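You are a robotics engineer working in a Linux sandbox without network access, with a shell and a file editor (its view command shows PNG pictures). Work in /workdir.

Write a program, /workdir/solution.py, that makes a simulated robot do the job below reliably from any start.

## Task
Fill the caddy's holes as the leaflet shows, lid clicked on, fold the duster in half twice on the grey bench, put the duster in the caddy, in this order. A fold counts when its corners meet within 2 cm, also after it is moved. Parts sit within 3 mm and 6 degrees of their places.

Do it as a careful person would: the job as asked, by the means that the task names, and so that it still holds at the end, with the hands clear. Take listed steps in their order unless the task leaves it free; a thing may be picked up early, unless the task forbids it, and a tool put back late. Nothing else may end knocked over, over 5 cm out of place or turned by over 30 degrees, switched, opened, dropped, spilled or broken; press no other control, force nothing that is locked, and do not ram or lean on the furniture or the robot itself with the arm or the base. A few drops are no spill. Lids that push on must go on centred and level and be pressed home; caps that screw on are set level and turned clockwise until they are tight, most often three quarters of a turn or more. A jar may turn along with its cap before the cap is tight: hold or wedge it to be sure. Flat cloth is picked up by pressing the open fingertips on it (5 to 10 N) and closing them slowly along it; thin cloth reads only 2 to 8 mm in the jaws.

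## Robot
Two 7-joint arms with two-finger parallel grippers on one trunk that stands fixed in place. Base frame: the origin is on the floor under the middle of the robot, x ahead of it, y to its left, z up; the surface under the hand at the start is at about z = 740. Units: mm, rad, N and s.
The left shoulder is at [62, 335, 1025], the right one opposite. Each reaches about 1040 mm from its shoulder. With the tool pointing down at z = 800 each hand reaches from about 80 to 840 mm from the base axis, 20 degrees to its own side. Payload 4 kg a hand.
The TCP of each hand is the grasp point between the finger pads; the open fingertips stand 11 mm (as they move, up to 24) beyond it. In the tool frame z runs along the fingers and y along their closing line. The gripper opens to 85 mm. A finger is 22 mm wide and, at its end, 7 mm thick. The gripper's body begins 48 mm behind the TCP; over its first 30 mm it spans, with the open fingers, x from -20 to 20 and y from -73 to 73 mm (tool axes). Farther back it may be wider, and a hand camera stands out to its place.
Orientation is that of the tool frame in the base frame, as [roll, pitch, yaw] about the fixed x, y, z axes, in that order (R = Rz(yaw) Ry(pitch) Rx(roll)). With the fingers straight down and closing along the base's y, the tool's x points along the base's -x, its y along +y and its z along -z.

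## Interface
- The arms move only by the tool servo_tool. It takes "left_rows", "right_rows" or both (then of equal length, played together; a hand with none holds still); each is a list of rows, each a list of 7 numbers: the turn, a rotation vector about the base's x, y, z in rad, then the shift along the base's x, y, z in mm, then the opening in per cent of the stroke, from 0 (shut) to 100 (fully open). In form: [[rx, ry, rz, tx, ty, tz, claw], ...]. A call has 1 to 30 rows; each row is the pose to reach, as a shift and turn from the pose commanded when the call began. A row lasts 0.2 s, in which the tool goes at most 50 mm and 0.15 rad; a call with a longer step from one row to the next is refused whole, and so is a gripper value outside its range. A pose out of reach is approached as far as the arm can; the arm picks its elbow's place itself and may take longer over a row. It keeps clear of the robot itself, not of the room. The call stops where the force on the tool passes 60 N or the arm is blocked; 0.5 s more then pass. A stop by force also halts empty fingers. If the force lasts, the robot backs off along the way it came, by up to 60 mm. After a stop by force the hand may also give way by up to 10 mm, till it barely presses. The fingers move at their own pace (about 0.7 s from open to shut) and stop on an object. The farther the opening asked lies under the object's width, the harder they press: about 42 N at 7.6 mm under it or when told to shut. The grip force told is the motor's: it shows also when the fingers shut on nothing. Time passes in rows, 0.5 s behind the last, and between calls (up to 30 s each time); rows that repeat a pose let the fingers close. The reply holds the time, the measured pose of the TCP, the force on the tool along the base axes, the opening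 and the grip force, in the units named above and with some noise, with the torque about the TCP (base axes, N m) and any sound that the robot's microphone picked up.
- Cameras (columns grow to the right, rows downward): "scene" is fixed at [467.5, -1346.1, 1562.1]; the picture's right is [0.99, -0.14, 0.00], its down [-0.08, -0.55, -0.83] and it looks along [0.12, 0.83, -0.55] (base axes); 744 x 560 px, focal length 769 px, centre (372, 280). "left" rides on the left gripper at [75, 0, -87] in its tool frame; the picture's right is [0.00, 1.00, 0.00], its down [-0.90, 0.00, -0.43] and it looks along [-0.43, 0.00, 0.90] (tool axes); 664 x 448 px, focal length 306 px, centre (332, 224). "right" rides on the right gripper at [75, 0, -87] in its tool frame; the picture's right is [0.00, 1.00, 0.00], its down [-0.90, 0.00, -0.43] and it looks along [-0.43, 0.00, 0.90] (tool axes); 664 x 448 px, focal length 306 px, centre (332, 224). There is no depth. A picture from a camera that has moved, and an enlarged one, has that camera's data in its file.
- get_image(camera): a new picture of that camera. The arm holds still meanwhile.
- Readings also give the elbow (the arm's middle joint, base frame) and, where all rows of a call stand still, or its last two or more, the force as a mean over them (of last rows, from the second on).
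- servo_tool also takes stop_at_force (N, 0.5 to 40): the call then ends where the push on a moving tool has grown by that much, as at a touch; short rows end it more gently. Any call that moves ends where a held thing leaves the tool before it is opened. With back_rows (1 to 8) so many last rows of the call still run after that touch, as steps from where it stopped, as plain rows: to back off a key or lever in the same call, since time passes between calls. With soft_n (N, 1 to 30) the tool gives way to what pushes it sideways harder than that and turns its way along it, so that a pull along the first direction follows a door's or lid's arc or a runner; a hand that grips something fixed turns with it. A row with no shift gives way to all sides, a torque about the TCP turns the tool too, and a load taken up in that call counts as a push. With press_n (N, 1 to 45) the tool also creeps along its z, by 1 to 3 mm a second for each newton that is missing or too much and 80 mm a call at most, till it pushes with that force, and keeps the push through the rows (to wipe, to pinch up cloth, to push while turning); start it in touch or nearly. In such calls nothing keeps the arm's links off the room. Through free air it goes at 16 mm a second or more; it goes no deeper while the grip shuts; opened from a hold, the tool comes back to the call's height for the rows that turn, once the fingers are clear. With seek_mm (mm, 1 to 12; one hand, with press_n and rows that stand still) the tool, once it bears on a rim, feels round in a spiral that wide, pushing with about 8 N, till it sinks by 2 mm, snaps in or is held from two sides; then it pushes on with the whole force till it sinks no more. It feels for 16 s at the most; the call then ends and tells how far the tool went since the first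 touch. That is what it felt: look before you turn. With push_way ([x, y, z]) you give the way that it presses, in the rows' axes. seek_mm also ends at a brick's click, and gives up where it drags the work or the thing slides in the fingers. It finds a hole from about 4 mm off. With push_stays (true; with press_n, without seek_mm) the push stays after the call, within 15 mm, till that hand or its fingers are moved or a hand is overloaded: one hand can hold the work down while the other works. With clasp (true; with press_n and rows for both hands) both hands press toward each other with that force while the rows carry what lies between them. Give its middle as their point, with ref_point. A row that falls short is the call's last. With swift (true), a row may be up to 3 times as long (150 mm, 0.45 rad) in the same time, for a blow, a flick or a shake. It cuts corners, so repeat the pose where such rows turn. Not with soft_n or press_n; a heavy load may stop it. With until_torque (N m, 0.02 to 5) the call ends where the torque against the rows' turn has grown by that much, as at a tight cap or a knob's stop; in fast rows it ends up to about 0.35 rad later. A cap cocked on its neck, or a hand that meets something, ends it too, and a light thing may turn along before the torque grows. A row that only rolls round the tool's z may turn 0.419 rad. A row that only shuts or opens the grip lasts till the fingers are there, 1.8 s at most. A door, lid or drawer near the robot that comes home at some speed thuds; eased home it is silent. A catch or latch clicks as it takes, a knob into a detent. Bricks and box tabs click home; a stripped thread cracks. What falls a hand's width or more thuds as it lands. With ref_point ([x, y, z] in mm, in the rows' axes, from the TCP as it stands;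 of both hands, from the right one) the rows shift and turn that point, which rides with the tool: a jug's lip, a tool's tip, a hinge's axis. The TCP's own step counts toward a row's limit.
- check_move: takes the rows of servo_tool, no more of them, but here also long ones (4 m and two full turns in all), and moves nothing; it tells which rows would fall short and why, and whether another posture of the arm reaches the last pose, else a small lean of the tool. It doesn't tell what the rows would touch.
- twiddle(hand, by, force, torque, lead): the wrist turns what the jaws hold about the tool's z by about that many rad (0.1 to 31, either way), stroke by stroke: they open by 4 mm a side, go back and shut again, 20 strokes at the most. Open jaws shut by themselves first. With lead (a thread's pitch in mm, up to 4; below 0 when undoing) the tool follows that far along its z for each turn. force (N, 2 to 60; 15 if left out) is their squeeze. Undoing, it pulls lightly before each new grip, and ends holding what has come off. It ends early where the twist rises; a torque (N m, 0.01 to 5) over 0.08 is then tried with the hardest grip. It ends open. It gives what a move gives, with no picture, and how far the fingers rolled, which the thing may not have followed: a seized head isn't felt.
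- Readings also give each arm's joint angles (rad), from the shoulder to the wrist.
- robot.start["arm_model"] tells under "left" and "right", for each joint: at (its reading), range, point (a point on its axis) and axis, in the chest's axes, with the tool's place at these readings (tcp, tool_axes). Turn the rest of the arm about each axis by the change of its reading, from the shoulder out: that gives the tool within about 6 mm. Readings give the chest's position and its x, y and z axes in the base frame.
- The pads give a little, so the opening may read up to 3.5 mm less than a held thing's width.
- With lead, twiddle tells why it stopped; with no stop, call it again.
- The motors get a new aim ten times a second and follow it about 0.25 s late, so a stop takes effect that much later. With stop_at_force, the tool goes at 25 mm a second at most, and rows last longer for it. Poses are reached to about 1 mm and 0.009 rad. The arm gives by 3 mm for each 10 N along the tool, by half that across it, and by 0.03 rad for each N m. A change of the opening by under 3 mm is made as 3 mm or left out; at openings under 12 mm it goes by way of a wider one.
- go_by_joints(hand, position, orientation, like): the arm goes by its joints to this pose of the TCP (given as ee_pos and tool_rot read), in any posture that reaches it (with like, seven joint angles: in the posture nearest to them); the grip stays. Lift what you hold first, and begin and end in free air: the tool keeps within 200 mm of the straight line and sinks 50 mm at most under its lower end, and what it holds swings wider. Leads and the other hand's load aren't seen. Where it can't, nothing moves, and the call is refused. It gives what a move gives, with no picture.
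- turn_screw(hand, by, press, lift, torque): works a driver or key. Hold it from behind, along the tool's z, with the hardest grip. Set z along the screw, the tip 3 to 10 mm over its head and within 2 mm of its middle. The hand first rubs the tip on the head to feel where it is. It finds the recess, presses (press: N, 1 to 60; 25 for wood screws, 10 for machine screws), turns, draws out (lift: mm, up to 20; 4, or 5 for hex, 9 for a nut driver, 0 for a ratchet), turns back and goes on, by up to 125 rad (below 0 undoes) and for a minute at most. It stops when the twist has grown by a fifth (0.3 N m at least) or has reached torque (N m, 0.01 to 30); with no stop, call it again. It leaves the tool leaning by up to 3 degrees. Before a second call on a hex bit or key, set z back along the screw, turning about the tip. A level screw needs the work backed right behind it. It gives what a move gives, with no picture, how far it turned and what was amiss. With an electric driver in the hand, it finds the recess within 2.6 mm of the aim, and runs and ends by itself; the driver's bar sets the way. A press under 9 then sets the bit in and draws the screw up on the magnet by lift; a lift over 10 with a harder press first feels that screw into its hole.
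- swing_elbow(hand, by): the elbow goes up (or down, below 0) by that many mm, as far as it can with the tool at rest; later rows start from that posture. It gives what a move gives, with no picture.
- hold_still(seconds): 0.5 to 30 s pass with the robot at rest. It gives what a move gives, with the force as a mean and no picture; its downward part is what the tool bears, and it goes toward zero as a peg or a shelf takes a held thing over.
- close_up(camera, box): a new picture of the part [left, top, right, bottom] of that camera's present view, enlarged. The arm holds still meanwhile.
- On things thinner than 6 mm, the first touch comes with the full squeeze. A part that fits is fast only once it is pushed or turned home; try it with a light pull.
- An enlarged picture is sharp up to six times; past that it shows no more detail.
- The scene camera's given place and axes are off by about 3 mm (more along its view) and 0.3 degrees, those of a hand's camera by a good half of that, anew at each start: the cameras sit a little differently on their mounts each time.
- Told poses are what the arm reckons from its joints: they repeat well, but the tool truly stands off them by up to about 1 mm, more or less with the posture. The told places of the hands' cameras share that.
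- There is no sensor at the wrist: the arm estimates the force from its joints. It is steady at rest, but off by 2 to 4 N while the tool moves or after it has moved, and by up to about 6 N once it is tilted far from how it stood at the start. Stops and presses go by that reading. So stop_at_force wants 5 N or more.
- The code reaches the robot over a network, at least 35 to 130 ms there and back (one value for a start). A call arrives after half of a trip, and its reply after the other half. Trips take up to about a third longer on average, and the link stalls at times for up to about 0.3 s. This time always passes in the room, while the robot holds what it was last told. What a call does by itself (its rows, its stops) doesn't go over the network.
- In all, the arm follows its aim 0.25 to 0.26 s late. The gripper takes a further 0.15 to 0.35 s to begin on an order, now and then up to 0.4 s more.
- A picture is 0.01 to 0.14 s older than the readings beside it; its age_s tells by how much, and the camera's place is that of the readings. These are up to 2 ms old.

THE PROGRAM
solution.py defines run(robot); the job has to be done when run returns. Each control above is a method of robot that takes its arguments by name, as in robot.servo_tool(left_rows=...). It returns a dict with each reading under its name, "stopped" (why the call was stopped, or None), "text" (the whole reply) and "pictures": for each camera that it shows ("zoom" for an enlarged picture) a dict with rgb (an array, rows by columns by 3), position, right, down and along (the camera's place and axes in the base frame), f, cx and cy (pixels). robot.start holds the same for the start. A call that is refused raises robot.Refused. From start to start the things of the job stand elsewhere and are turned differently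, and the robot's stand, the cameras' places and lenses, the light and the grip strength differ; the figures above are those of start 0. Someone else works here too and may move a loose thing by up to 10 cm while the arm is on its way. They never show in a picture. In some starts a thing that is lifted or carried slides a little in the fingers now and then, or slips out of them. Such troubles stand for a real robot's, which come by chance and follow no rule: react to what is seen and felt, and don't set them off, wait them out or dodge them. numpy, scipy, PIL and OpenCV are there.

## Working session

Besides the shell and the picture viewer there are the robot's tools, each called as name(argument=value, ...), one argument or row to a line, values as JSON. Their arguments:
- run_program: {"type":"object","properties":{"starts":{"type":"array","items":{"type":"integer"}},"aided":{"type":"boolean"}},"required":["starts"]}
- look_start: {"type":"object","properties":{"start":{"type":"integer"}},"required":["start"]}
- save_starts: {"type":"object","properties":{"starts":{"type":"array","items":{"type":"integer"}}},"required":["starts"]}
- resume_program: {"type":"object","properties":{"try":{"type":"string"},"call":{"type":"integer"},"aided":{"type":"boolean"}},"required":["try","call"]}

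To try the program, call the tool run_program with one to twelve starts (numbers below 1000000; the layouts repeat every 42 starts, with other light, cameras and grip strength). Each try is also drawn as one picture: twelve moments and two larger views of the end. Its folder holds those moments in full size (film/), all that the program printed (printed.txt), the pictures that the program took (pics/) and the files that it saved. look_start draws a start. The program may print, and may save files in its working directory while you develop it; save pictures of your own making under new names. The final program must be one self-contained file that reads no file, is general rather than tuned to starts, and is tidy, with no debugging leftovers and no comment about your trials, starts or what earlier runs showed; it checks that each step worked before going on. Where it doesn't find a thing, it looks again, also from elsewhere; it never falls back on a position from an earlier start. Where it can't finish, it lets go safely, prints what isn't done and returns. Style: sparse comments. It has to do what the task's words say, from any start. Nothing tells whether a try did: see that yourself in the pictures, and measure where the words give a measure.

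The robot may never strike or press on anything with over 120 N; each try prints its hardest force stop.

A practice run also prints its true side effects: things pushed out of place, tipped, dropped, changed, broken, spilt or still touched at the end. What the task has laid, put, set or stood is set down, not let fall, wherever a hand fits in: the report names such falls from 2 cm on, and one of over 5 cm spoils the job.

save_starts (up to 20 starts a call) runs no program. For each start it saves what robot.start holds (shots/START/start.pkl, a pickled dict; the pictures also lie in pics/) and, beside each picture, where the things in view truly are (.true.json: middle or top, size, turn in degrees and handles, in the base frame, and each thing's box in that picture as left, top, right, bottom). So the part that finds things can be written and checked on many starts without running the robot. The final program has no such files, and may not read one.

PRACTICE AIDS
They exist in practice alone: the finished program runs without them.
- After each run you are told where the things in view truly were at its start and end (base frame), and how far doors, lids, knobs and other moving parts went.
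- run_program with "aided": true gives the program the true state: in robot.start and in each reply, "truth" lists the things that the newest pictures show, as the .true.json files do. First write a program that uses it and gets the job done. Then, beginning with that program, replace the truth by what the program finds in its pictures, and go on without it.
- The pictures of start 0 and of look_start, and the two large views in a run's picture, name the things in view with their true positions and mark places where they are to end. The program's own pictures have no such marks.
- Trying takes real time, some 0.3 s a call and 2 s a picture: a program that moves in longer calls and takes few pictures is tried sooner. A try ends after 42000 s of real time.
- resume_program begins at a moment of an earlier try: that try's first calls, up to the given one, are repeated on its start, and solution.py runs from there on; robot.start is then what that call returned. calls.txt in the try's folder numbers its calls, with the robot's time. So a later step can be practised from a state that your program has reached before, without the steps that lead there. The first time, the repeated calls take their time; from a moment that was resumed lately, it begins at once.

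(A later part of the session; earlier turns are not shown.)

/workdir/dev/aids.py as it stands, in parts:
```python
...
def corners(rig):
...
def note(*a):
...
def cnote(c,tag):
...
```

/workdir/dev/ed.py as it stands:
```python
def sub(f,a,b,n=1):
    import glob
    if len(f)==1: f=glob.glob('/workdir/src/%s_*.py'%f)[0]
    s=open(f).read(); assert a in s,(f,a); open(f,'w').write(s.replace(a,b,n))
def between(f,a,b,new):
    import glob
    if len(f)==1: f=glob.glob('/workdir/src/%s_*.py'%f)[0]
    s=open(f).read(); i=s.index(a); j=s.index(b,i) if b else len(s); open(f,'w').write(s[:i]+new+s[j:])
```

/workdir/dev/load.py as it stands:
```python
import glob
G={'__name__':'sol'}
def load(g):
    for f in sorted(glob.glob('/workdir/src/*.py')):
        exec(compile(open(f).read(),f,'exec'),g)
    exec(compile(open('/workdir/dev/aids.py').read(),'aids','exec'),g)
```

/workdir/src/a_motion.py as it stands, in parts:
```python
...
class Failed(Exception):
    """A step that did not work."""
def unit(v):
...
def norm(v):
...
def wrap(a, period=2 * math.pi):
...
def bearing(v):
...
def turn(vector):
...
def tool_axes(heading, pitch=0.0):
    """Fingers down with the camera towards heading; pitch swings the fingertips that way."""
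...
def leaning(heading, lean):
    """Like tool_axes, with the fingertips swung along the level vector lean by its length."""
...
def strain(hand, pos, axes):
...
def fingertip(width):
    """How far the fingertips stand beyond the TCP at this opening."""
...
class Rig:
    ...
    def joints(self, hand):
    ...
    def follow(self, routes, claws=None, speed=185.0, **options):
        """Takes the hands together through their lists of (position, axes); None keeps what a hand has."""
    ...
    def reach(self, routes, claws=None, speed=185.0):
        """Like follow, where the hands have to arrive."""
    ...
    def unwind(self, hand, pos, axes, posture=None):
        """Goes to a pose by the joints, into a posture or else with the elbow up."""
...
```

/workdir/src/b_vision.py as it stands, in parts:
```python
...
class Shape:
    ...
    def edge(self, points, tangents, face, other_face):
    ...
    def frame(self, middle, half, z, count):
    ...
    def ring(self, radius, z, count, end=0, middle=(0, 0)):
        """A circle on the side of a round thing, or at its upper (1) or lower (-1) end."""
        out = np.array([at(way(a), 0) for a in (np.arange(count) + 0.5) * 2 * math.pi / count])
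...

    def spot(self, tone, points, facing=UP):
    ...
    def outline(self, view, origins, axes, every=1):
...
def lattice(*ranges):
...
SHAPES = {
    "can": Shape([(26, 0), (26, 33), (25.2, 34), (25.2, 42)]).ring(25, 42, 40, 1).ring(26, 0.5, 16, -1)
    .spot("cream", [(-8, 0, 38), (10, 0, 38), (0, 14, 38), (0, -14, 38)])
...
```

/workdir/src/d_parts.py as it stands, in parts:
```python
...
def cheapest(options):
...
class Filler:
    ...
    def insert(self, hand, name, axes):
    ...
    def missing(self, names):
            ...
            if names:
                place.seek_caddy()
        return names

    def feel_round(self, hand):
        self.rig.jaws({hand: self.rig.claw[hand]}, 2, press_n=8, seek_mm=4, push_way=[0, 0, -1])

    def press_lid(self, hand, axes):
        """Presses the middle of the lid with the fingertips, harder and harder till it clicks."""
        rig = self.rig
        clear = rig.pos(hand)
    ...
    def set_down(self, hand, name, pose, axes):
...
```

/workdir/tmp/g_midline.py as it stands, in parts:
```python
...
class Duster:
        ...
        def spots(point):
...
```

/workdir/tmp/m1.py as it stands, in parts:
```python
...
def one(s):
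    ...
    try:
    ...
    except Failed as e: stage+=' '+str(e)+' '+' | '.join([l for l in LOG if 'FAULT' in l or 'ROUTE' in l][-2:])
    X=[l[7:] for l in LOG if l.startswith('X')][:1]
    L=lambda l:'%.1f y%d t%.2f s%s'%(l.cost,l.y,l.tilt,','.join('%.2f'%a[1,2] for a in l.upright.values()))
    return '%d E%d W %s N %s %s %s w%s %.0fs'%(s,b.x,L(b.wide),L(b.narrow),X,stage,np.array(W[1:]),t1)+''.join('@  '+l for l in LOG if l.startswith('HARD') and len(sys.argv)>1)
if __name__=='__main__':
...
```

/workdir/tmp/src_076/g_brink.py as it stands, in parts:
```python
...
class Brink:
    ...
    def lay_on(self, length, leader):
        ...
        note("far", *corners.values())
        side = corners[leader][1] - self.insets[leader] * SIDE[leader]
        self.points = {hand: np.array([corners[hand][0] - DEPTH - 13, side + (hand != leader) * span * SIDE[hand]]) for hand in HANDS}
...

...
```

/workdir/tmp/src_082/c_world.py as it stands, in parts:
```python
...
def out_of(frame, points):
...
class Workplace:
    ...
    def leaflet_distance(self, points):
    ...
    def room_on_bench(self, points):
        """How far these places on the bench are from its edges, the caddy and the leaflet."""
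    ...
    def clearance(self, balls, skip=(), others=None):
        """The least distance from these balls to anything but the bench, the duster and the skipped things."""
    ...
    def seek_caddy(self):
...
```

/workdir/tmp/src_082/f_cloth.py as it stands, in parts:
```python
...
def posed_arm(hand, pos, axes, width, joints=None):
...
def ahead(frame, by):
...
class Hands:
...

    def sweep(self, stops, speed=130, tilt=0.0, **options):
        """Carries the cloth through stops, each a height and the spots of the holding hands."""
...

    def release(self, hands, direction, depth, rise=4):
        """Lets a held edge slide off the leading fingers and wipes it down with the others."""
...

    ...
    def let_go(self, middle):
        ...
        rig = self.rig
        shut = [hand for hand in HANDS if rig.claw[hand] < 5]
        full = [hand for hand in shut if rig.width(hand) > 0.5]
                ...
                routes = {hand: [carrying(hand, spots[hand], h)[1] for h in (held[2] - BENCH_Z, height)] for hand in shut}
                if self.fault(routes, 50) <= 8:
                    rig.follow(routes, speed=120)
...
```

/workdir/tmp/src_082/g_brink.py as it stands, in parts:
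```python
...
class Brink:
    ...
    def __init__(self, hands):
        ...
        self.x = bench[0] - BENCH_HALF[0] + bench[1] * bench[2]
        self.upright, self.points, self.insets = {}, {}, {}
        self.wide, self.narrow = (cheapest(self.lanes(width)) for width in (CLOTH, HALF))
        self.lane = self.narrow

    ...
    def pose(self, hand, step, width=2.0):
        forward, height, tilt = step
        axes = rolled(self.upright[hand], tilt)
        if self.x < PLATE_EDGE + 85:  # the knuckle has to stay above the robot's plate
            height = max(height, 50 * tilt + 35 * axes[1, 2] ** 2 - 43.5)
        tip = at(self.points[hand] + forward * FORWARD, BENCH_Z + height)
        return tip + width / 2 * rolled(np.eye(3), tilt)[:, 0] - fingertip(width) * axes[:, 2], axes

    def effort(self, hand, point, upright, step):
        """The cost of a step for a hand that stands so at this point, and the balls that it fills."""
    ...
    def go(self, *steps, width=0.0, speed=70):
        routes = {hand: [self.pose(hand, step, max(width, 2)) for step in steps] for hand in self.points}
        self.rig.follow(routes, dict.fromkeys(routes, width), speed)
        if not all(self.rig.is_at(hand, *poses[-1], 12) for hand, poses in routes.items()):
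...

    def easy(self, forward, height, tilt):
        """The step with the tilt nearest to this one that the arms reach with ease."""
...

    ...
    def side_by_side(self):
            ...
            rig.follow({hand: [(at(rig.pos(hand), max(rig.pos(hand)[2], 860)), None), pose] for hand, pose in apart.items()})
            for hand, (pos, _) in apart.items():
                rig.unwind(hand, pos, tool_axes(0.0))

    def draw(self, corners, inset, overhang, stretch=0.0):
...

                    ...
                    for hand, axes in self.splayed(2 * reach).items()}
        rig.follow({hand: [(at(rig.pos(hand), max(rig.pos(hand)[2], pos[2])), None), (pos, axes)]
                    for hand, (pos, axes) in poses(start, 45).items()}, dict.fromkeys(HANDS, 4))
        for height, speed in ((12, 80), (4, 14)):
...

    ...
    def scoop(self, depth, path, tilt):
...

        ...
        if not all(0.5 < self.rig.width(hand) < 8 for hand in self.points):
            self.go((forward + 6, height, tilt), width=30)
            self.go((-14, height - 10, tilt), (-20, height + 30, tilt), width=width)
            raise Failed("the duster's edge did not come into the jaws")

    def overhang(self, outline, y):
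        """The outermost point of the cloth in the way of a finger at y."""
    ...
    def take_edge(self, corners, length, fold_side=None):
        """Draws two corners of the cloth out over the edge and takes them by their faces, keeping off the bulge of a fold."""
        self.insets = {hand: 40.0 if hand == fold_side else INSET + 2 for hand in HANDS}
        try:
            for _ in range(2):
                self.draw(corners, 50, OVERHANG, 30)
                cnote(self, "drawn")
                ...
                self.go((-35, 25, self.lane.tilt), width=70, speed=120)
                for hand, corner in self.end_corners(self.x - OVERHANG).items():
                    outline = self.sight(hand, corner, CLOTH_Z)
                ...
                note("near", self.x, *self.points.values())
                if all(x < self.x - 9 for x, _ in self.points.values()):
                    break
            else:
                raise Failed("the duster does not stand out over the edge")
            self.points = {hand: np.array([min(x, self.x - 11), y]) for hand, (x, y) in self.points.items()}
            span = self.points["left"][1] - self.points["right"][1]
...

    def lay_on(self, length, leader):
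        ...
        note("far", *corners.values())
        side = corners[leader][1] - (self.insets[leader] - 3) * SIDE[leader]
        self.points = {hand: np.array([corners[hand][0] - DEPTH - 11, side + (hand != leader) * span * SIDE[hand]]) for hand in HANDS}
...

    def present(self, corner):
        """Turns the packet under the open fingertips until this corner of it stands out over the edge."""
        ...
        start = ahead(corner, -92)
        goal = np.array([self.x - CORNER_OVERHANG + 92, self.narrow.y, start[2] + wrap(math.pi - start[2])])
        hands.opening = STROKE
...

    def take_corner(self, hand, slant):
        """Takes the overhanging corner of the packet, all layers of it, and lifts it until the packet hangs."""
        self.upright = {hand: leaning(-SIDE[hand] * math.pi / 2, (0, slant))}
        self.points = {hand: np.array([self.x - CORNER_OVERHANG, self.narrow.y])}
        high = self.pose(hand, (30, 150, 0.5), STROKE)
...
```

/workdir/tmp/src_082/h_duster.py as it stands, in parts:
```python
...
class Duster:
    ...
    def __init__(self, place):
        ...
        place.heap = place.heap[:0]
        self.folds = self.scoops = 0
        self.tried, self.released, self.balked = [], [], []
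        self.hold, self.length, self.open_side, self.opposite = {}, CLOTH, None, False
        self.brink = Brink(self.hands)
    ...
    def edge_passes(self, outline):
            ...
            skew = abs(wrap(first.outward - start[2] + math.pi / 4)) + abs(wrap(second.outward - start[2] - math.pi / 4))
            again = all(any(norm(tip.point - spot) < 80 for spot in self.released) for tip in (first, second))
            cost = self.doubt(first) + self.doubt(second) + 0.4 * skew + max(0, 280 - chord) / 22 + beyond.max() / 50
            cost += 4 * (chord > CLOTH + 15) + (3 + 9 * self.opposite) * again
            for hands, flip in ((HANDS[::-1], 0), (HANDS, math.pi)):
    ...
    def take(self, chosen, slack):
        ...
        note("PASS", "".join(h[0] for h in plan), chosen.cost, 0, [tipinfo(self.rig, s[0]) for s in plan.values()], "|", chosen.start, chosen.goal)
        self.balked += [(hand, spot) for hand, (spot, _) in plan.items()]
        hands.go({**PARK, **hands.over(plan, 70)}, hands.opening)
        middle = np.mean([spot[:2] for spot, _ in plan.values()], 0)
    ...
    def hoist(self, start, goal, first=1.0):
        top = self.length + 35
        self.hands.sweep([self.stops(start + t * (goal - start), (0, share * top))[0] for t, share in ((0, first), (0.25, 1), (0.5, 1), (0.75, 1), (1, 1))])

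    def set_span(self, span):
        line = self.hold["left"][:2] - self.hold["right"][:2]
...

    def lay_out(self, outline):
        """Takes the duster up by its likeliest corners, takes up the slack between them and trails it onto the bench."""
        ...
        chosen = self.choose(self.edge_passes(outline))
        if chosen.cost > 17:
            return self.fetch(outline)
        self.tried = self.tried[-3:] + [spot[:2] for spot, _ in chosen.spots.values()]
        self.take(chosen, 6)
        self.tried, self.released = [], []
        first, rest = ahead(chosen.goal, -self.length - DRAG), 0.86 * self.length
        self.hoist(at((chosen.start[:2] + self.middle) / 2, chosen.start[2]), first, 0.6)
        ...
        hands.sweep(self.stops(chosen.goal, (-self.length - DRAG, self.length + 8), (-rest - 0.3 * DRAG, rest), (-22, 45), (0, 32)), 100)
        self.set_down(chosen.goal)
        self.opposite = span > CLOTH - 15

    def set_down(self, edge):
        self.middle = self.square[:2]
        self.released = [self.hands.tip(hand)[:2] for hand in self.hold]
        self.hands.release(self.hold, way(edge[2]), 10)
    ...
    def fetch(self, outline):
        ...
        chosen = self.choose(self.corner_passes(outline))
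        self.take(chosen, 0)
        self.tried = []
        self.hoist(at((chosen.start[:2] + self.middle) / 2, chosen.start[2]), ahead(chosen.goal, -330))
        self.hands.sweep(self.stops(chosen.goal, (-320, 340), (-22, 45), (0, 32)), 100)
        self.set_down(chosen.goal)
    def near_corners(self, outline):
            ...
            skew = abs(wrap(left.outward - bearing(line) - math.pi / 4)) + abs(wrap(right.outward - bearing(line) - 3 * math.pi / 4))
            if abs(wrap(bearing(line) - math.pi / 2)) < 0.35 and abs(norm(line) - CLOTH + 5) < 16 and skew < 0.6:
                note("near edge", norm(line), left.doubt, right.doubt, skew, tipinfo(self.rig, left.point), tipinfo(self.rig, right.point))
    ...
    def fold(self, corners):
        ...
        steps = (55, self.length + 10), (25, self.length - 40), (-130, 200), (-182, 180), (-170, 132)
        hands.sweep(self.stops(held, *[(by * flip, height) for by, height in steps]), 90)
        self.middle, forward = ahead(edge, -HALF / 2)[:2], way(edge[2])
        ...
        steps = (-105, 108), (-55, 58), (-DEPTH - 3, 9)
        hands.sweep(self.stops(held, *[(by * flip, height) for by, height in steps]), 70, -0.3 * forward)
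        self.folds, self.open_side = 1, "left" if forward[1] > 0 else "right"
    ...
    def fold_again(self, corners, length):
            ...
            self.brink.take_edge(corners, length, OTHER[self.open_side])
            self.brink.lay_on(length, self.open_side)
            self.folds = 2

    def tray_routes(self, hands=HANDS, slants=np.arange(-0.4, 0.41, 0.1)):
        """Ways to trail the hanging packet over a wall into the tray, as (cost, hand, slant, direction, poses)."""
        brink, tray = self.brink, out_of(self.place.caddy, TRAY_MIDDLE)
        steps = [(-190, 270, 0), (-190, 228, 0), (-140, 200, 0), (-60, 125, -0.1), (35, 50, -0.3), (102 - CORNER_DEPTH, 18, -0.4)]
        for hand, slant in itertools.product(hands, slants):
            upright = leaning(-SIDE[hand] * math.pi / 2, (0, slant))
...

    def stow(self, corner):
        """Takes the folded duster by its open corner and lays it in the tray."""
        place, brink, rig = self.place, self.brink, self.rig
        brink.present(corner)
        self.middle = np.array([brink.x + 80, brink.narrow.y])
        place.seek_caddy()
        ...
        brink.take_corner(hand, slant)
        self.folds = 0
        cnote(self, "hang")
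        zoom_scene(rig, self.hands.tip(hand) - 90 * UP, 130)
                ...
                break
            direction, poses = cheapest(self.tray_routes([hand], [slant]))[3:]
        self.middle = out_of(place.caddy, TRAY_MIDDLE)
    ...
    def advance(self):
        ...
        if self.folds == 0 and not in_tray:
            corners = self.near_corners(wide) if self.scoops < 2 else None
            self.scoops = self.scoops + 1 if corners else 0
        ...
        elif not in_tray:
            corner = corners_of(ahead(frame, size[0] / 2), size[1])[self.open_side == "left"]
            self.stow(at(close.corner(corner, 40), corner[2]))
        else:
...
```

```bash
cd /workdir && awk '$1>=326 && $1<=336' runs/082_start27/trace.txt | sed 's/ C\[\[.*\]\]//; s/{.*}//' | cut -c1-250; python3 - <<'E'
import sys; sys.path.insert(0,'dev')
from ed import *
sub('f','''if rig.claw[hand] < 5]''','''if rig.claw[hand] == 0]''')
sub('f','''self.fault(routes, 50) <= 8:''','''self.fault(routes, 50) <= 2:''')
sub('g','''        axes = rolled(self.upright[hand], tilt)
        if self.x < PLATE_EDGE + 85:  # the knuckle has to stay above the robot's plate
            height = max(height, 50 * tilt + 35 * axes[1, 2] ** 2 - 43.5)
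''','''        if self.x < PLATE_EDGE + 85:  # the knuckle has to stay above the robot's plate
            floor = 35 * self.upright[hand][1, 2] ** 2 - 43.5
            tilt = min(tilt, max(0.4, (height - floor) / 50)) if width == STROKE else tilt
            height = max(height, floor + 50 * tilt)
        axes = rolled(self.upright[hand], tilt)
''')
between('g','''        self.rig.follow(routes, dict.fromkeys(routes, width), speed)''','''    def easy(''','''        self.rig.reach(routes, dict.fromkeys(routes, width), speed)

''')
sub('g','''        rig.follow({hand: [(at(rig.pos(hand), max(rig.pos(hand)[2], pos[2])), None), (pos, axes)]
                    for hand''','''        rig.reach({hand: [(at(rig.pos(hand), max(rig.pos(hand)[2], pos[2])), None), (pos, axes)]
                   for hand''')
sub('g','''            for hand, (pos, _) in apart.items():
                rig.unwind(hand, pos, tool_axes(0.0))
''','''            for (hand, (pos, _)), more in itertools.product(apart.items(), (0, 60, 120)):
                if rig.joints(hand)[5] < 0:
                    with contextlib.suppress(Failed):
                        rig.unwind(hand, pos + [more, more * SIDE[hand], more], tool_axes(0.0))
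''')
sub('g','(self.insets[leader] - 3) * SIDE[leader]','self.insets[leader] * SIDE[leader]')
sub('g','''        self.insets = {hand: 40.0 if hand == fold_side else INSET + 2 for hand in HANDS}
''','''        self.insets = {hand: (40.0 if hand == fold_side else INSET + 2) + 5 * (self.misses % 3) for hand in HANDS}
        overhang = OVERHANG + (0, 5, 2)[self.misses % 3]
''')
sub('g','''self.draw(corners, 50, OVERHANG, 30)''','''self.draw(corners, 50, overhang, 35)''')
sub('g','''self.end_corners(self.x - OVERHANG).items():''','''self.end_corners(self.x - overhang).items():''')
sub('g','''                if all(x < self.x - 9 for x, _ in self.points.values()):
''','''                if all(x < self.x - 9 for x, _ in self.points.values()) and norm(corners["left"] - corners["right"]) > self.lane.width - 16:
''')
sub('g','''raise Failed("the duster does not stand out over the edge")
            self.points = {hand''','''raise Failed("the duster does not stand out flat over the edge")
            self.points = {hand''')
sub('g','''        self.upright, self.points, self.insets = {}, {}, {}
''','''        self.upright, self.points, self.insets, self.misses = {}, {}, {}, 0
''')
sub('g','''            self.go((forward + 6, height, tilt), width=30)
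''','''            self.misses += 1
            self.go((forward + 6, height, tilt), width=30)
''')
sub('g','''            raise Failed("the duster's edge did not come into the jaws")
''','''            raise Failed("the duster's edge did not come into the jaws")
        self.misses = 0
''')
sub('g','''    def present(self, corner):''','''    def corner_stands(self, hand):
        """Where along the edge and how slanted a hand can take the corner of a packet, as (cost, hand, y, slant)."""
        for y, slant in lattice(self.narrow.y + np.arange(-160, 161, 20), np.arange(-4, 5) / 10):
            room = self.place.room_on_bench(lattice(self.x + np.array([135, 180]), [y])).min()
            effort = self.effort(hand, (self.x, y), leaning(-SIDE[hand] * math.pi / 2, (0, slant)), (10, 32, 0.5))[0]
            yield 2 * effort + 8 * abs(slant) + abs(y - self.narrow.y) / 200 + max(0, 130 - room) / 8, hand, y, slant

    def present(self, corner, y):''')
sub('g','''CORNER_OVERHANG + 92, self.narrow.y, start''','''CORNER_OVERHANG + 92, y, start''')
sub('g','''    def take_corner(self, hand, slant):''','''    def take_corner(self, hand, y, slant):''')
sub('g','''np.array([self.x - CORNER_OVERHANG, self.narrow.y])}''','''np.array([self.x - CORNER_OVERHANG, y])}''')
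between('h','''    def tray_routes(''','''        steps = [(-190''','''    def tray_routes(self, stands):
        """Ways to trail the hanging packet over a wall into the tray, as (cost, stand, direction, poses)."""
        tray = out_of(self.place.caddy, TRAY_MIDDLE)
''')
between('h','''        for hand, slant in itertools.product(hands, slants):''','''    def stow(''','''        for stand, quarter, face in itertools.product(stands, (0.5, 1.5, 2.5, 3.5), (0, math.pi)):
            cost, hand, _, slant = stand
            upright = turn(face * UP) @ leaning(-SIDE[hand] * math.pi / 2, (0, slant))
            yaw, poses = self.place.caddy[2] + quarter * math.pi / 2, []
            for forward, height, wanted in steps:
                tip, options = at(tray + forward * way(yaw), CADDY_FLOOR + height), []
                for tilt in np.arange(-0.5, 0.51, 0.1):
                    axes = turn(yaw * UP) @ rolled(upright, tilt)
                    pos = tip - fingertip(2) * axes[:, 2]
                    effort = max(strain(hand, pos + at(more * way(yaw), more), axes) for more in (0, 35))
                    options.append((abs(tilt - wanted) + 2 * effort ** 6, pos, axes))
                more, *pose = cheapest(options)
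                cost += more / 2 + max(0, 12 - self.place.clearance(posed_arm(hand, *pose, 26))) / 3
                poses.append(tuple(pose))
            hem = out_of(at(tray, yaw), lattice((-210,), (-80, 0, 80), (TRAY_TOP + 10, TRAY_TOP + 150)))
            cost += max(0, 15 - self.place.leaflet_distance(hem).min()) / 5
            yield cost + 1.3 * face + 3 * (quarter < 2), stand, way(yaw), poses

''')
between('h','''        brink.present(corner)
''','''        self.folds = 0
        cnote(self, "hang")''','''        place.seek_caddy()
        cost, stand, direction, poses = cheapest(self.tray_routes([cheapest(brink.corner_stands(hand)) for hand in HANDS]))
        _, hand, y, slant = stand
        note("X stow", cost, hand, slant, direction, poses[0][1][:2, 1] @ direction, y, stand[0], wrap(bearing(direction) - place.caddy[2]))
        brink.present(corner, y)
        self.middle, self.open_way = np.array([brink.x + 80, y]), math.pi
        cnote(self, "drawn")
        brink.take_corner(hand, y, slant)
''')
sub('h','''cheapest(self.tray_routes([hand], [slant]))[3:]''','''cheapest(self.tray_routes([stand]))[2:]''')
sub('h','''        self.folds = 2
        place.unwind(hand)''','''        self.folds, self.open_way = 2, bearing(direction)
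        place.unwind(hand)''')
sub('h','''            self.brink.lay_on(length, self.open_side)
            self.folds = 2
''','''            self.brink.lay_on(length, self.open_side)
            self.folds, self.open_way = 2, SIDE[self.open_side] * math.pi / 4
''')
sub('h','''            corner = corners_of(ahead(frame, size[0] / 2), size[1])[self.open_side == "left"]
''','''            corner = ahead(at(frame, self.open_way + wrap(frame[2] + math.pi / 4 - self.open_way, math.pi / 2)), norm(size) / 2)
''')
sub('h','''self.open_side, self.opposite = {}, CLOTH, None, False''','''self.open_side, self.open_way = {}, CLOTH, "left", 0.0''')
sub('h','''            again = all(any(norm(tip.point - spot) < 80 for spot in self.released) for tip in (first, second))
''','''            again = sum(any(norm(tip.point - spot) < 80 for spot in self.released) for tip in (first, second))
''')
sub('h','''(3 + 9 * self.opposite) * again''','''7 * (again == 2) + 2.5 * again * (outline.area > 0.52 * CLOTH ** 2)''')
sub('h','''        self.opposite = span > CLOTH - 15
''','')
sub('h','''        if chosen.cost > 17:
''','''        self.tangles = self.tangles + 1 if outline.area < 0.42 * CLOTH ** 2 else 0
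        if chosen.cost > 18 or self.tangles % 6 == 5:
''')
sub('h','''self.folds = self.scoops = 0''','''self.folds = self.scoops = self.tangles = 0''')
sub('h','''abs(norm(line) - CLOTH + 5) < 16''','''-34 < norm(line) - CLOTH < 11''')
sub('h','''if self.scoops < 2 else None''','''if self.scoops < 3 else None''')
sub('/workdir/tmp/m1.py',"if l.startswith('X')][:1]","if l.startswith('X')][1:]")
sub('/workdir/tmp/m1.py',"'%d E%d W %s N %s %s %s w%s %.0fs'%(s,b.x,L(b.wide),L(b.narrow),X,stage,np.array(W[1:]),t1)","'%d E%d y%d %s %s w%s'%(s,b.x,b.narrow.y,X,stage,np.array(W[1:]))")
E
time python3 tmp/m1.py
```

```text
326 t647.9 (1452s) servo_tool  l [511.3  36.1 860.2] hd91 lean[-34.  -4.] w25.9 F[-2.4  0.8 -3.7] J[ 0.2  1.3 -1.   0.7 -2.6 -1.9  0.8] r [503.7 -63.5 860.1] hd-91 lean[-34.   4.] w25.9 F[ 0.1 -0.5 -1.3] J[ 0.1  1.3 -1.1  0.8 -2.6 -1.8  0.7]  
327 t650.2 (1454s) servo_tool  l [429.4 230.  959.7] hd90 lean[9. 0.] w25.9 F[-1.2 -0.3 -1.9] J[-0.6  0.5 -1.3  1.9 -2.5 -1.   0.7] r [ 430.3 -230.1  960.2] hd-90 lean[9. 0.] w25.9 F[0.5 0.4 0.3] J[-0.7  0.5 -1.4  1.9 -2.4 -1.1  0.6]  
328 t660.1 (1460s) go_by_joints  l [430.2 230.6 959.9] hd0 lean[ 0. -0.] w25.9 F[-2.1  0.4 -2.4] J[ 0.3  0.3 -0.   1.8  0.   1.  -0.3]  
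330 t661.1 (1461s) servo_tool  l [430.2 230.5 959.9] hd0 lean[0. 0.] w25.9 F[-2.   0.3 -2.3] J[ 0.3  0.3 -0.   1.8  0.   1.  -0.3] r [ 430.4 -230.2  960.1] hd-90 lean[9. 0.] w25.9 F[0.4 1.2 0.8] J[-0.7  0.5 -1.4  1.9 -2.4 -1.1  0.6]  
331 t663.8 (1463s) swing_elbow  r [ 430.3 -230.1  959.7] hd-90 lean[9. 0.] w25.9 F[1.6 0.6 0.5] J[-0.1  0.2 -0.4  2.  -3.  -0.9  1.1]  
332 t665.5 (1464s) servo_tool  l [411.9 341.7 956.4] hd0 lean[ 0. -0.] w25.9 F[-2.4 -0.4 -2.5] J[ 0.   0.2  0.1  1.9 -0.   1.   0.1]  
333 t667.3 (1465s) servo_tool  l [385.  510.6 949.7] hd-0 lean[-0.  0.] w84.8 F[-0.7  0.4 -1.5] J[-0.3  0.3  0.2  1.9 -0.1  1.   0.6]  
334 t668.8 (1467s) swing_elbow  r [ 430.5 -230.   959.8] hd-90 lean[9. 0.] w25.9 F[2.4 1.  0.9] J[-0.1  0.2 -0.4  2.  -3.  -0.9  1.1]  
335 t670.8 (1468s) servo_tool  r [ 440.  -256.5 1020.3] hd-90 lean[9. 0.] w25.9 F[1.  0.1 0. ] J[-0.2  0.1 -0.4  1.8 -3.  -1.   1.3]  
336 t680.4 (1474s) go_by_joints  r [ 459.5 -310.  1059.7] hd0 lean[-0.  0.] w25.9 F[0.9 0.3 0.6] J[ 0.1  0.2  0.   1.6 -0.   1.4 -0. ]  
0 E415 y0 ['0.40 right 0.00 [ 0.9 -0.5] 1.00 0.00 0.00 -2.36'] ok w[0.8 0.8 1.2 0.3]
1 E215 y0 [] lay the arms have no room to carry the duster FAULT right -7.75 [ 0.1 0.1 -0.8 1.9 -0. 1.5 0.6] 0 24 | FAULT left 133.61 [ 0.1 -0.6 1.2 2.6 -0.4 1.2 2.7] 6 24 w[]
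2 E465 y0 ['1.12 right 0.00 [-0.7 0.7] 0.92 0.00 0.00 -0.79'] ok w[1.1 1. 1.1 0.7]
3 E215 y0 ['0.74 right 0.00 [-0.3 -0.9] 1.00 100.00 0.74 -0.79'] ok w[0. 1. 1.3 0.2]
4 E365 y0 ['3.59 right 0.00 [ 0.5 -0.9] 1.00 0.00 0.00 0.79'] ok w[0.6 0.7 1.2 0.7]
5 E315 y0 ['0.93 right 0.00 [-0.4 0.9] 0.92 0.00 0.00 -0.79'] ok w[0. 1.2 1.2 0.8]
6 E315 y0 ['0.62 right 0.00 [-1. 0.1] 0.92 0.00 0.00 -0.79'] ok w[0. 1.2 1.2 0.6]
7 E265 y0 ['0.74 right 0.00 [-0.9 0.5] 0.98 60.00 0.36 -0.79'] ok w[0. 1.1 1.3 0.5]
8 E415 y0 ['1.72 right 0.00 [-0.7 0.7] 0.88 0.00 0.00 -0.79'] ok w[0.8 0.8 1.2 0.9]
9 E215 y0 ['1.40 right 0.00 [-0.7 -0.7] 0.98 100.00 0.74 -0.79'] ok w[0. 1. 1.3 0.6]
10 E315 y0 ['0.31 right 0.00 [ 0.7 -0.8] 1.00 0.00 0.00 -2.36'] ok w[0. 1.2 1.2 0.5]
11 E415 y0 ['0.77 right 0.00 [-1. 0.3] 0.88 0.00 0.00 -0.79'] ok w[0.9 0.8 1.2 0.4]
12 E265 y0 ['0.41 right 0.00 [-0.6 -0.8] 1.00 60.00 0.36 -0.79'] ok w[0. 1.1 1.3 0.3]
13 E365 y0 ['1.83 right 0.00 [-0.8 0.6] 0.96 0.00 0.00 -0.79'] ok w[0.6 0.7 1.2 1.1]
14 E415 y0 ['2.50 right 0.00 [ 0.3 -1. ] 0.88 20.00 0.10 -0.79'] ok w[1.3 1.1 1.2 0.7]
15 E465 y0 [] lay the arms have no room to carry the duster FAULT right -15.01 [-0.1 1.1 -0.4 0.8 0.1 1.1 1.4] 12 15 | FAULT right -6.65 [-0.2 1.2 -0.5 0.9 -0.1 1.1 1.6] 13 16 w[]
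16 E315 y0 ['0.14 right 0.00 [ 0.7 -0.7] 1.00 0.00 0.00 -2.36'] ok w[0. 1.2 1.2 0.4]
17 E315 y0 [] lay the arms have no room to carry the duster FAULT right -13.16 [-0.1 0.1 -0.7 1.9 -0.1 1.4 1. ] 0 17 | FAULT left 182.17 [-0.4 0.8 -0.4 1.8 -0.4 0.7 1.9] 15 17 w[]
18 E215 y0 ['1.07 right 0.00 [ 0.9 -0.4] 0.98 100.00 0.74 -2.36'] ok w[0. 1. 1.3 0.4]
19 E265 y0 ['0.36 right 0.00 [-0. -1.] 1.00 60.00 0.36 -2.36'] ok w[0. 1.1 1.3 0. ]
20 E365 y40 ['0.32 right 0.00 [ 0.5 -0.9] 1.00 60.00 0.10 -0.79'] ok w[1. 1.1 1.2 0.5]
21 E315 y0 ['3.00 right 0.00 [-0.2 -1. ] 1.00 0.00 0.00 0.79'] ok w[0. 1.2 1.2 0.1]
22 E365 y40 ['0.59 right 0.00 [0.8 0.6] 1.00 60.00 0.10 -2.36'] ok w[1. 1.1 1.2 0.4]
23 E315 y0 ['0.89 right 0.00 [-0.6 0.8] 0.96 0.00 0.00 -0.79'] ok w[0. 1.2 1.2 0.7]
24 E365 y100 ['0.32 right 0.00 [ 0.8 -0.6] 1.00 120.00 0.10 -0.79'] ok w[0.9 0.9 1.3 0.6]
25 E415 y0 ['0.43 right 0.00 [1. 0.] 1.00 0.00 0.00 -2.36'] ok w[0.8 0.8 1.2 0.6]
26 E365 y0 ['0.49 right 0.00 [ 0.7 -0.7] 1.00 0.00 0.00 -0.79'] ok w[0.6 0.7 1.2 0.7]
27 E315 y0 ['0.32 right 0.00 [ 1. -0.3] 0.98 0.00 0.00 -2.36'] ok w[0. 1.2 1.2 0.4]
28 E365 y0 ['0.30 right 0.00 [ 1. -0.] 1.00 0.00 0.00 -2.36'] ok w[0.6 0.7 1.2 0.4]
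29 E265 y0 ['0.36 right 0.00 [-0.3 -1. ] 1.00 60.00 0.36 -2.36'] ok w[0. 1.1 1.3 0. ]
30 E365 y0 ['0.71 right 0.00 [-0.9 0.5] 0.88 0.00 0.00 -0.79'] ok w[0.6 0.7 1.2 0.4]
31 E265 y60 [] lay the arms have no room to carry the duster FAULT right -21.79 [ 0.3 0. -0.7 1.9 -0. 1.3 0.6] 0 18 | FAULT left 235.06 [-0.3 0.7 -0.1 1.8 -0.5 0.9 2.2] 16 18 w[]
32 E265 y0 ['0.37 right 0.00 [-0.6 -0.8] 1.00 60.00 0.36 -2.36'] ok w[0. 1.1 1.3 0.6]
33 E465 y0 ['0.09 right 0.00 [ 0.2 -1. ] 1.00 0.00 0.00 -2.36'] ok w[1.1 1. 1.1 0.5]
34 E315 y0 ['0.68 right 0.00 [-1. 0.1] 0.88 0.00 0.00 -0.79'] ok w[0. 1.2 1.2 0.4]
35 E415 y0 ['3.66 right 0.00 [ 0.8 -0.6] 1.00 0.00 0.00 2.36'] ok w[0.8 0.8 1.2 0.5]
36 E315 y-60 ['0.11 left 0.00 [0.6 0.8] -1.00 -80.00 0.11 -0.79'] ok w[0.5 0.7 1.3 0.3]
37 E315 y0 ['0.10 right 0.00 [ 0.5 -0.9] 1.00 0.00 0.00 -0.79'] ok w[0. 1.2 1.2 0.4]
38 E315 y0 ['1.07 right 0.00 [-0.8 0.7] 0.92 0.00 0.00 -0.79'] ok w[0. 1.2 1.2 0.7]
39 E215 y0 ['2.67 right 0.00 [-0.6 0.8] 0.96 100.00 0.74 -2.36'] ok w[0. 1. 1.3 1.3]
40 E365 y0 ['0.14 right 0.00 [ 0.1 -1. ] 0.98 0.00 0.00 -0.79'] ok w[0.7 0.7 1.2 0.3]
41 E365 y0 ['0.20 right 0.00 [ 0.7 -0.7] 1.00 0.00 0.00 -2.36'] ok w[0.6 0.7 1.2 0.4]
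real	1m10.180s
user	2m10.407s
sys	0m0.108s
```

```bash
cd /workdir && python3 - <<'E'
import sys; sys.path.insert(0,'dev')
from ed import *
sub('h','yield cost + 1.3 * face + 3 * (quarter < 2)','yield cost + 4.5 * (face == 0) + 3 * (quarter < 2)')
between('h','''        top = self.length + 35''','''    def set_span''','''        """Lifts the held cloth clear and brings it to the goal, turning it nearer to there where room is short."""
        top, shares = self.length + 35, ((0, first), (0.25, 1), (0.5, 1), (0.75, 1), (1, 1))
        for shift in ((0, 0), (goal - start) / 2, self.square - start, (goal + self.square) / 2 - start, goal - start):
            turning = start + at(shift, 0)
            with contextlib.suppress(Failed):
                return self.hands.sweep([self.stops(turning + t * (goal - turning), (0, share * top))[0] for t, share in shares])
            self.hands.check_hold(self.hold)
        raise Failed("the arms have no room to carry the duster")

''')
sub('h','''        self.tried, self.released = [], []
        first, rest''','''        self.released = []
        first, rest''')
sub('h','''        self.take(chosen, 0)
        self.tried = []
''','''        self.take(chosen, 0)
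''')
sub('h','''        self.tried = self.tried[-3:] + [spot[:2] for spot, _ in chosen.spots.values()]
''','')
sub('h','''        self.balked += [(hand, spot) for hand, (spot, _) in plan.items()]
''','''        self.tried = self.tried[-4:] + [spot[:2] for spot, _ in plan.values()]
        self.balked += [(hand, spot) for hand, (spot, _) in plan.items()]
''')
sub('h','''        self.middle = self.square[:2]
        self.released = [self''','''        self.middle, self.tried = self.square[:2], []
        self.released = [self''')
sub('b','''.ring(25, 42, 40, 1).ring(26, 0.5, 16, -1)''','''.ring(25, 42, 40, 1).ring(-24.3, 38, 30).ring(26, 0.5, 16, -1)''')
sub('b','''A circle on the side of a round thing, or at its upper (1) or lower (-1) end.''','''A circle on the side of a round thing (inside, for a radius below 0), or at its upper (1) or lower (-1) end.''')
E
python3 tmp/m1.py | awk '{ if ($0 !~ / ok / || $4+0>2 || substr($4,3)+0>1.5) print }'
```

```text
1 E215 y0 [] lay the arms have no room to carry the duster FAULT right -7.75 [ 0.1 0.1 -0.8 1.9 -0. 1.5 0.6] 0 24 | FAULT left 133.61 [ 0.1 -0.6 1.2 2.6 -0.4 1.2 2.7] 6 24 w[]
4 E365 y0 ['3.61 right 0.00 [0.9 0.5] -1.00 0.00 0.00 2.36'] ok w[0.6 0.7 1.2 0.7]
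9 E215 y0 ['2.53 right 0.00 [-0.7 0.7] -1.00 100.00 0.74 -2.36'] ok w[0. 1. 1.3 0.3]
12 E265 y0 ['1.97 right 0.00 [-0.8 0.6] -0.98 60.00 0.36 -2.36'] ok w[0. 1.1 1.3 0.6]
14 E415 y0 ['3.73 right 0.00 [1. 0.3] -1.00 20.00 0.10 0.79'] ok w[1.3 1.1 1.2 0.3]
15 E465 y0 [] lay the arms have no room to carry the duster FAULT right -15.01 [-0.1 1.1 -0.4 0.8 0.1 1.1 1.4] 12 15 | FAULT right -6.65 [-0.2 1.2 -0.5 0.9 -0.1 1.1 1.6] 13 16 w[]
17 E315 y0 [] lay the arms have no room to carry the duster FAULT right -13.16 [-0.1 0.1 -0.7 1.9 -0.1 1.4 1. ] 0 17 | FAULT left 182.17 [-0.4 0.8 -0.4 1.8 -0.4 0.7 1.9] 15 17 w[]
20 E365 y40 ['3.57 right 0.00 [0.9 0.5] -1.00 60.00 0.10 0.79'] ok w[1. 1.1 1.2 0.7]
31 E265 y60 [] lay the arms have no room to carry the duster FAULT right -21.79 [ 0.3 0. -0.7 1.9 -0. 1.3 0.6] 0 18 | FAULT left 235.06 [-0.3 0.7 -0.1 1.8 -0.5 0.9 2.2] 16 18 w[]
35 E415 y0 ['3.66 right 0.00 [ 0.8 -0.6] -1.00 0.00 0.00 2.36'] ok w[0.8 0.8 1.2 0.5]
```

```bash
cd /workdir && python3 - <<'E'
import sys; sys.path.insert(0,'dev')
from ed import *
between('f','''    def sweep(self''','''    def release(self''','''    def sweep(self, choices, speed=130, tilt=0.0):
        """Carries the cloth through the first list of stops that the arms have room for; a stop is a height and spots."""
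        for stops, more in itertools.product(choices, (0, 0.15, 0.3, 0.5)):
            routes = {hand: [carrying(hand, spots[hand], height, tilt + splay(spots, hand, more))[1] for height, spots in stops]
                      for hand in stops[0][1]}
            if self.fault(routes, 2) <= 10 * more:
                break
        else:
            raise Failed("the arms have no room to carry the duster")
        try:
            self.rig.reach(routes, speed=speed)
        finally:
            self.check_hold(routes)

''')
between('h','''        for shift in ((0, 0), (goal''','''    def set_span''','''        turns = [start + at(shift, 0) for shift in ((0, 0), (goal - start) / 2, self.square - start, goal - start)]
        self.hands.sweep([[self.stops(one + t * (goal - one), (0, share * top))[0] for t, share in shares] for one in turns])

''')
between('h','''    def set_span''','''    def lay_out''','''    def trails(self, edge, span):
        """Lists of stops that lay the held edge down, with the hands so far apart, or else aside and closer."""
        line = self.hold["left"][:2] - self.hold["right"][:2]
        steps = (-self.length - DRAG, self.length + 8), (-0.86 * self.length - 0.3 * DRAG, 0.86 * self.length), (-22, 45), (0, 32)
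        for width, aside in itertools.product((span, min(span, 260), min(span, 200)), (0, 40, -40)):
            wider = turn(edge[2] * UP) @ at((width - norm(line)) / 2 * unit(line), 0)
            yield [(height, {hand: spot + SIDE[hand] * wider for hand, spot in spots.items()})
                   for height, spots in self.stops(edge + [0, aside, 0], *steps)]

''')
between('h','''        first, rest = ahead(chosen.goal''','''        self.set_down(chosen.goal)''','''        self.hoist(at((chosen.start[:2] + self.middle) / 2, chosen.start[2]), ahead(chosen.goal, -self.length - DRAG), 0.6)
        span = hands.stretch(380)
        note("span", span)
        hands.sweep(self.trails(chosen.goal, span), 100)
''')
sub('h','self.hands.sweep(self.stops(chosen.goal, (-320, 340), (-22, 45), (0, 32)), 100)','self.hands.sweep([self.stops(chosen.goal, (-320, 340), (-22, 45), (0, 32))], 100)')
sub('h','hands.sweep(self.stops(held, *[(by * flip, height) for by, height in steps]), 90)','hands.sweep([self.stops(held, *[(by * flip, height) for by, height in steps])], 90)')
sub('h','hands.sweep(self.stops(held, *[(by * flip, height) for by, height in steps]), 70,','hands.sweep([self.stops(held, *[(by * flip, height) for by, height in steps])], 70,')
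E
python3 tmp/m1.py 1 15 17 31 0 2 | grep -v HARD; cp tmp/stub_full.py solution.py
```

```text
1 E215 y0 ['0.74 right 0.00 [0.3 1. ] -1.00 100.00 0.74 -2.36'] ok w[0. 1. 1.3 0.2]
15 E465 y0 ['0.40 right 0.00 [0.5 0.9] -1.00 0.00 0.00 -0.79'] ok w[0.9 1. 1.1 0.4]
17 E315 y0 ['0.27 right 0.00 [0.7 0.7] -1.00 20.00 0.10 -2.36'] ok w[0. 1.2 1.2 0.9]
31 E265 y60 ['0.06 right 0.00 [-0.3 1. ] -1.00 60.00 0.06 -0.79'] ok w[0. 1.2 1.3 0. ]
0 E415 y0 ['0.00 right 0.00 [0.5 0.9] -1.00 0.00 0.00 -0.79'] ok w[0.8 0.8 1.2 0.3]
2 E465 y0 ['0.24 right 0.00 [0.7 0.7] -1.00 0.00 0.00 -2.36'] ok w[1.1 1. 1.1 0.8]
```

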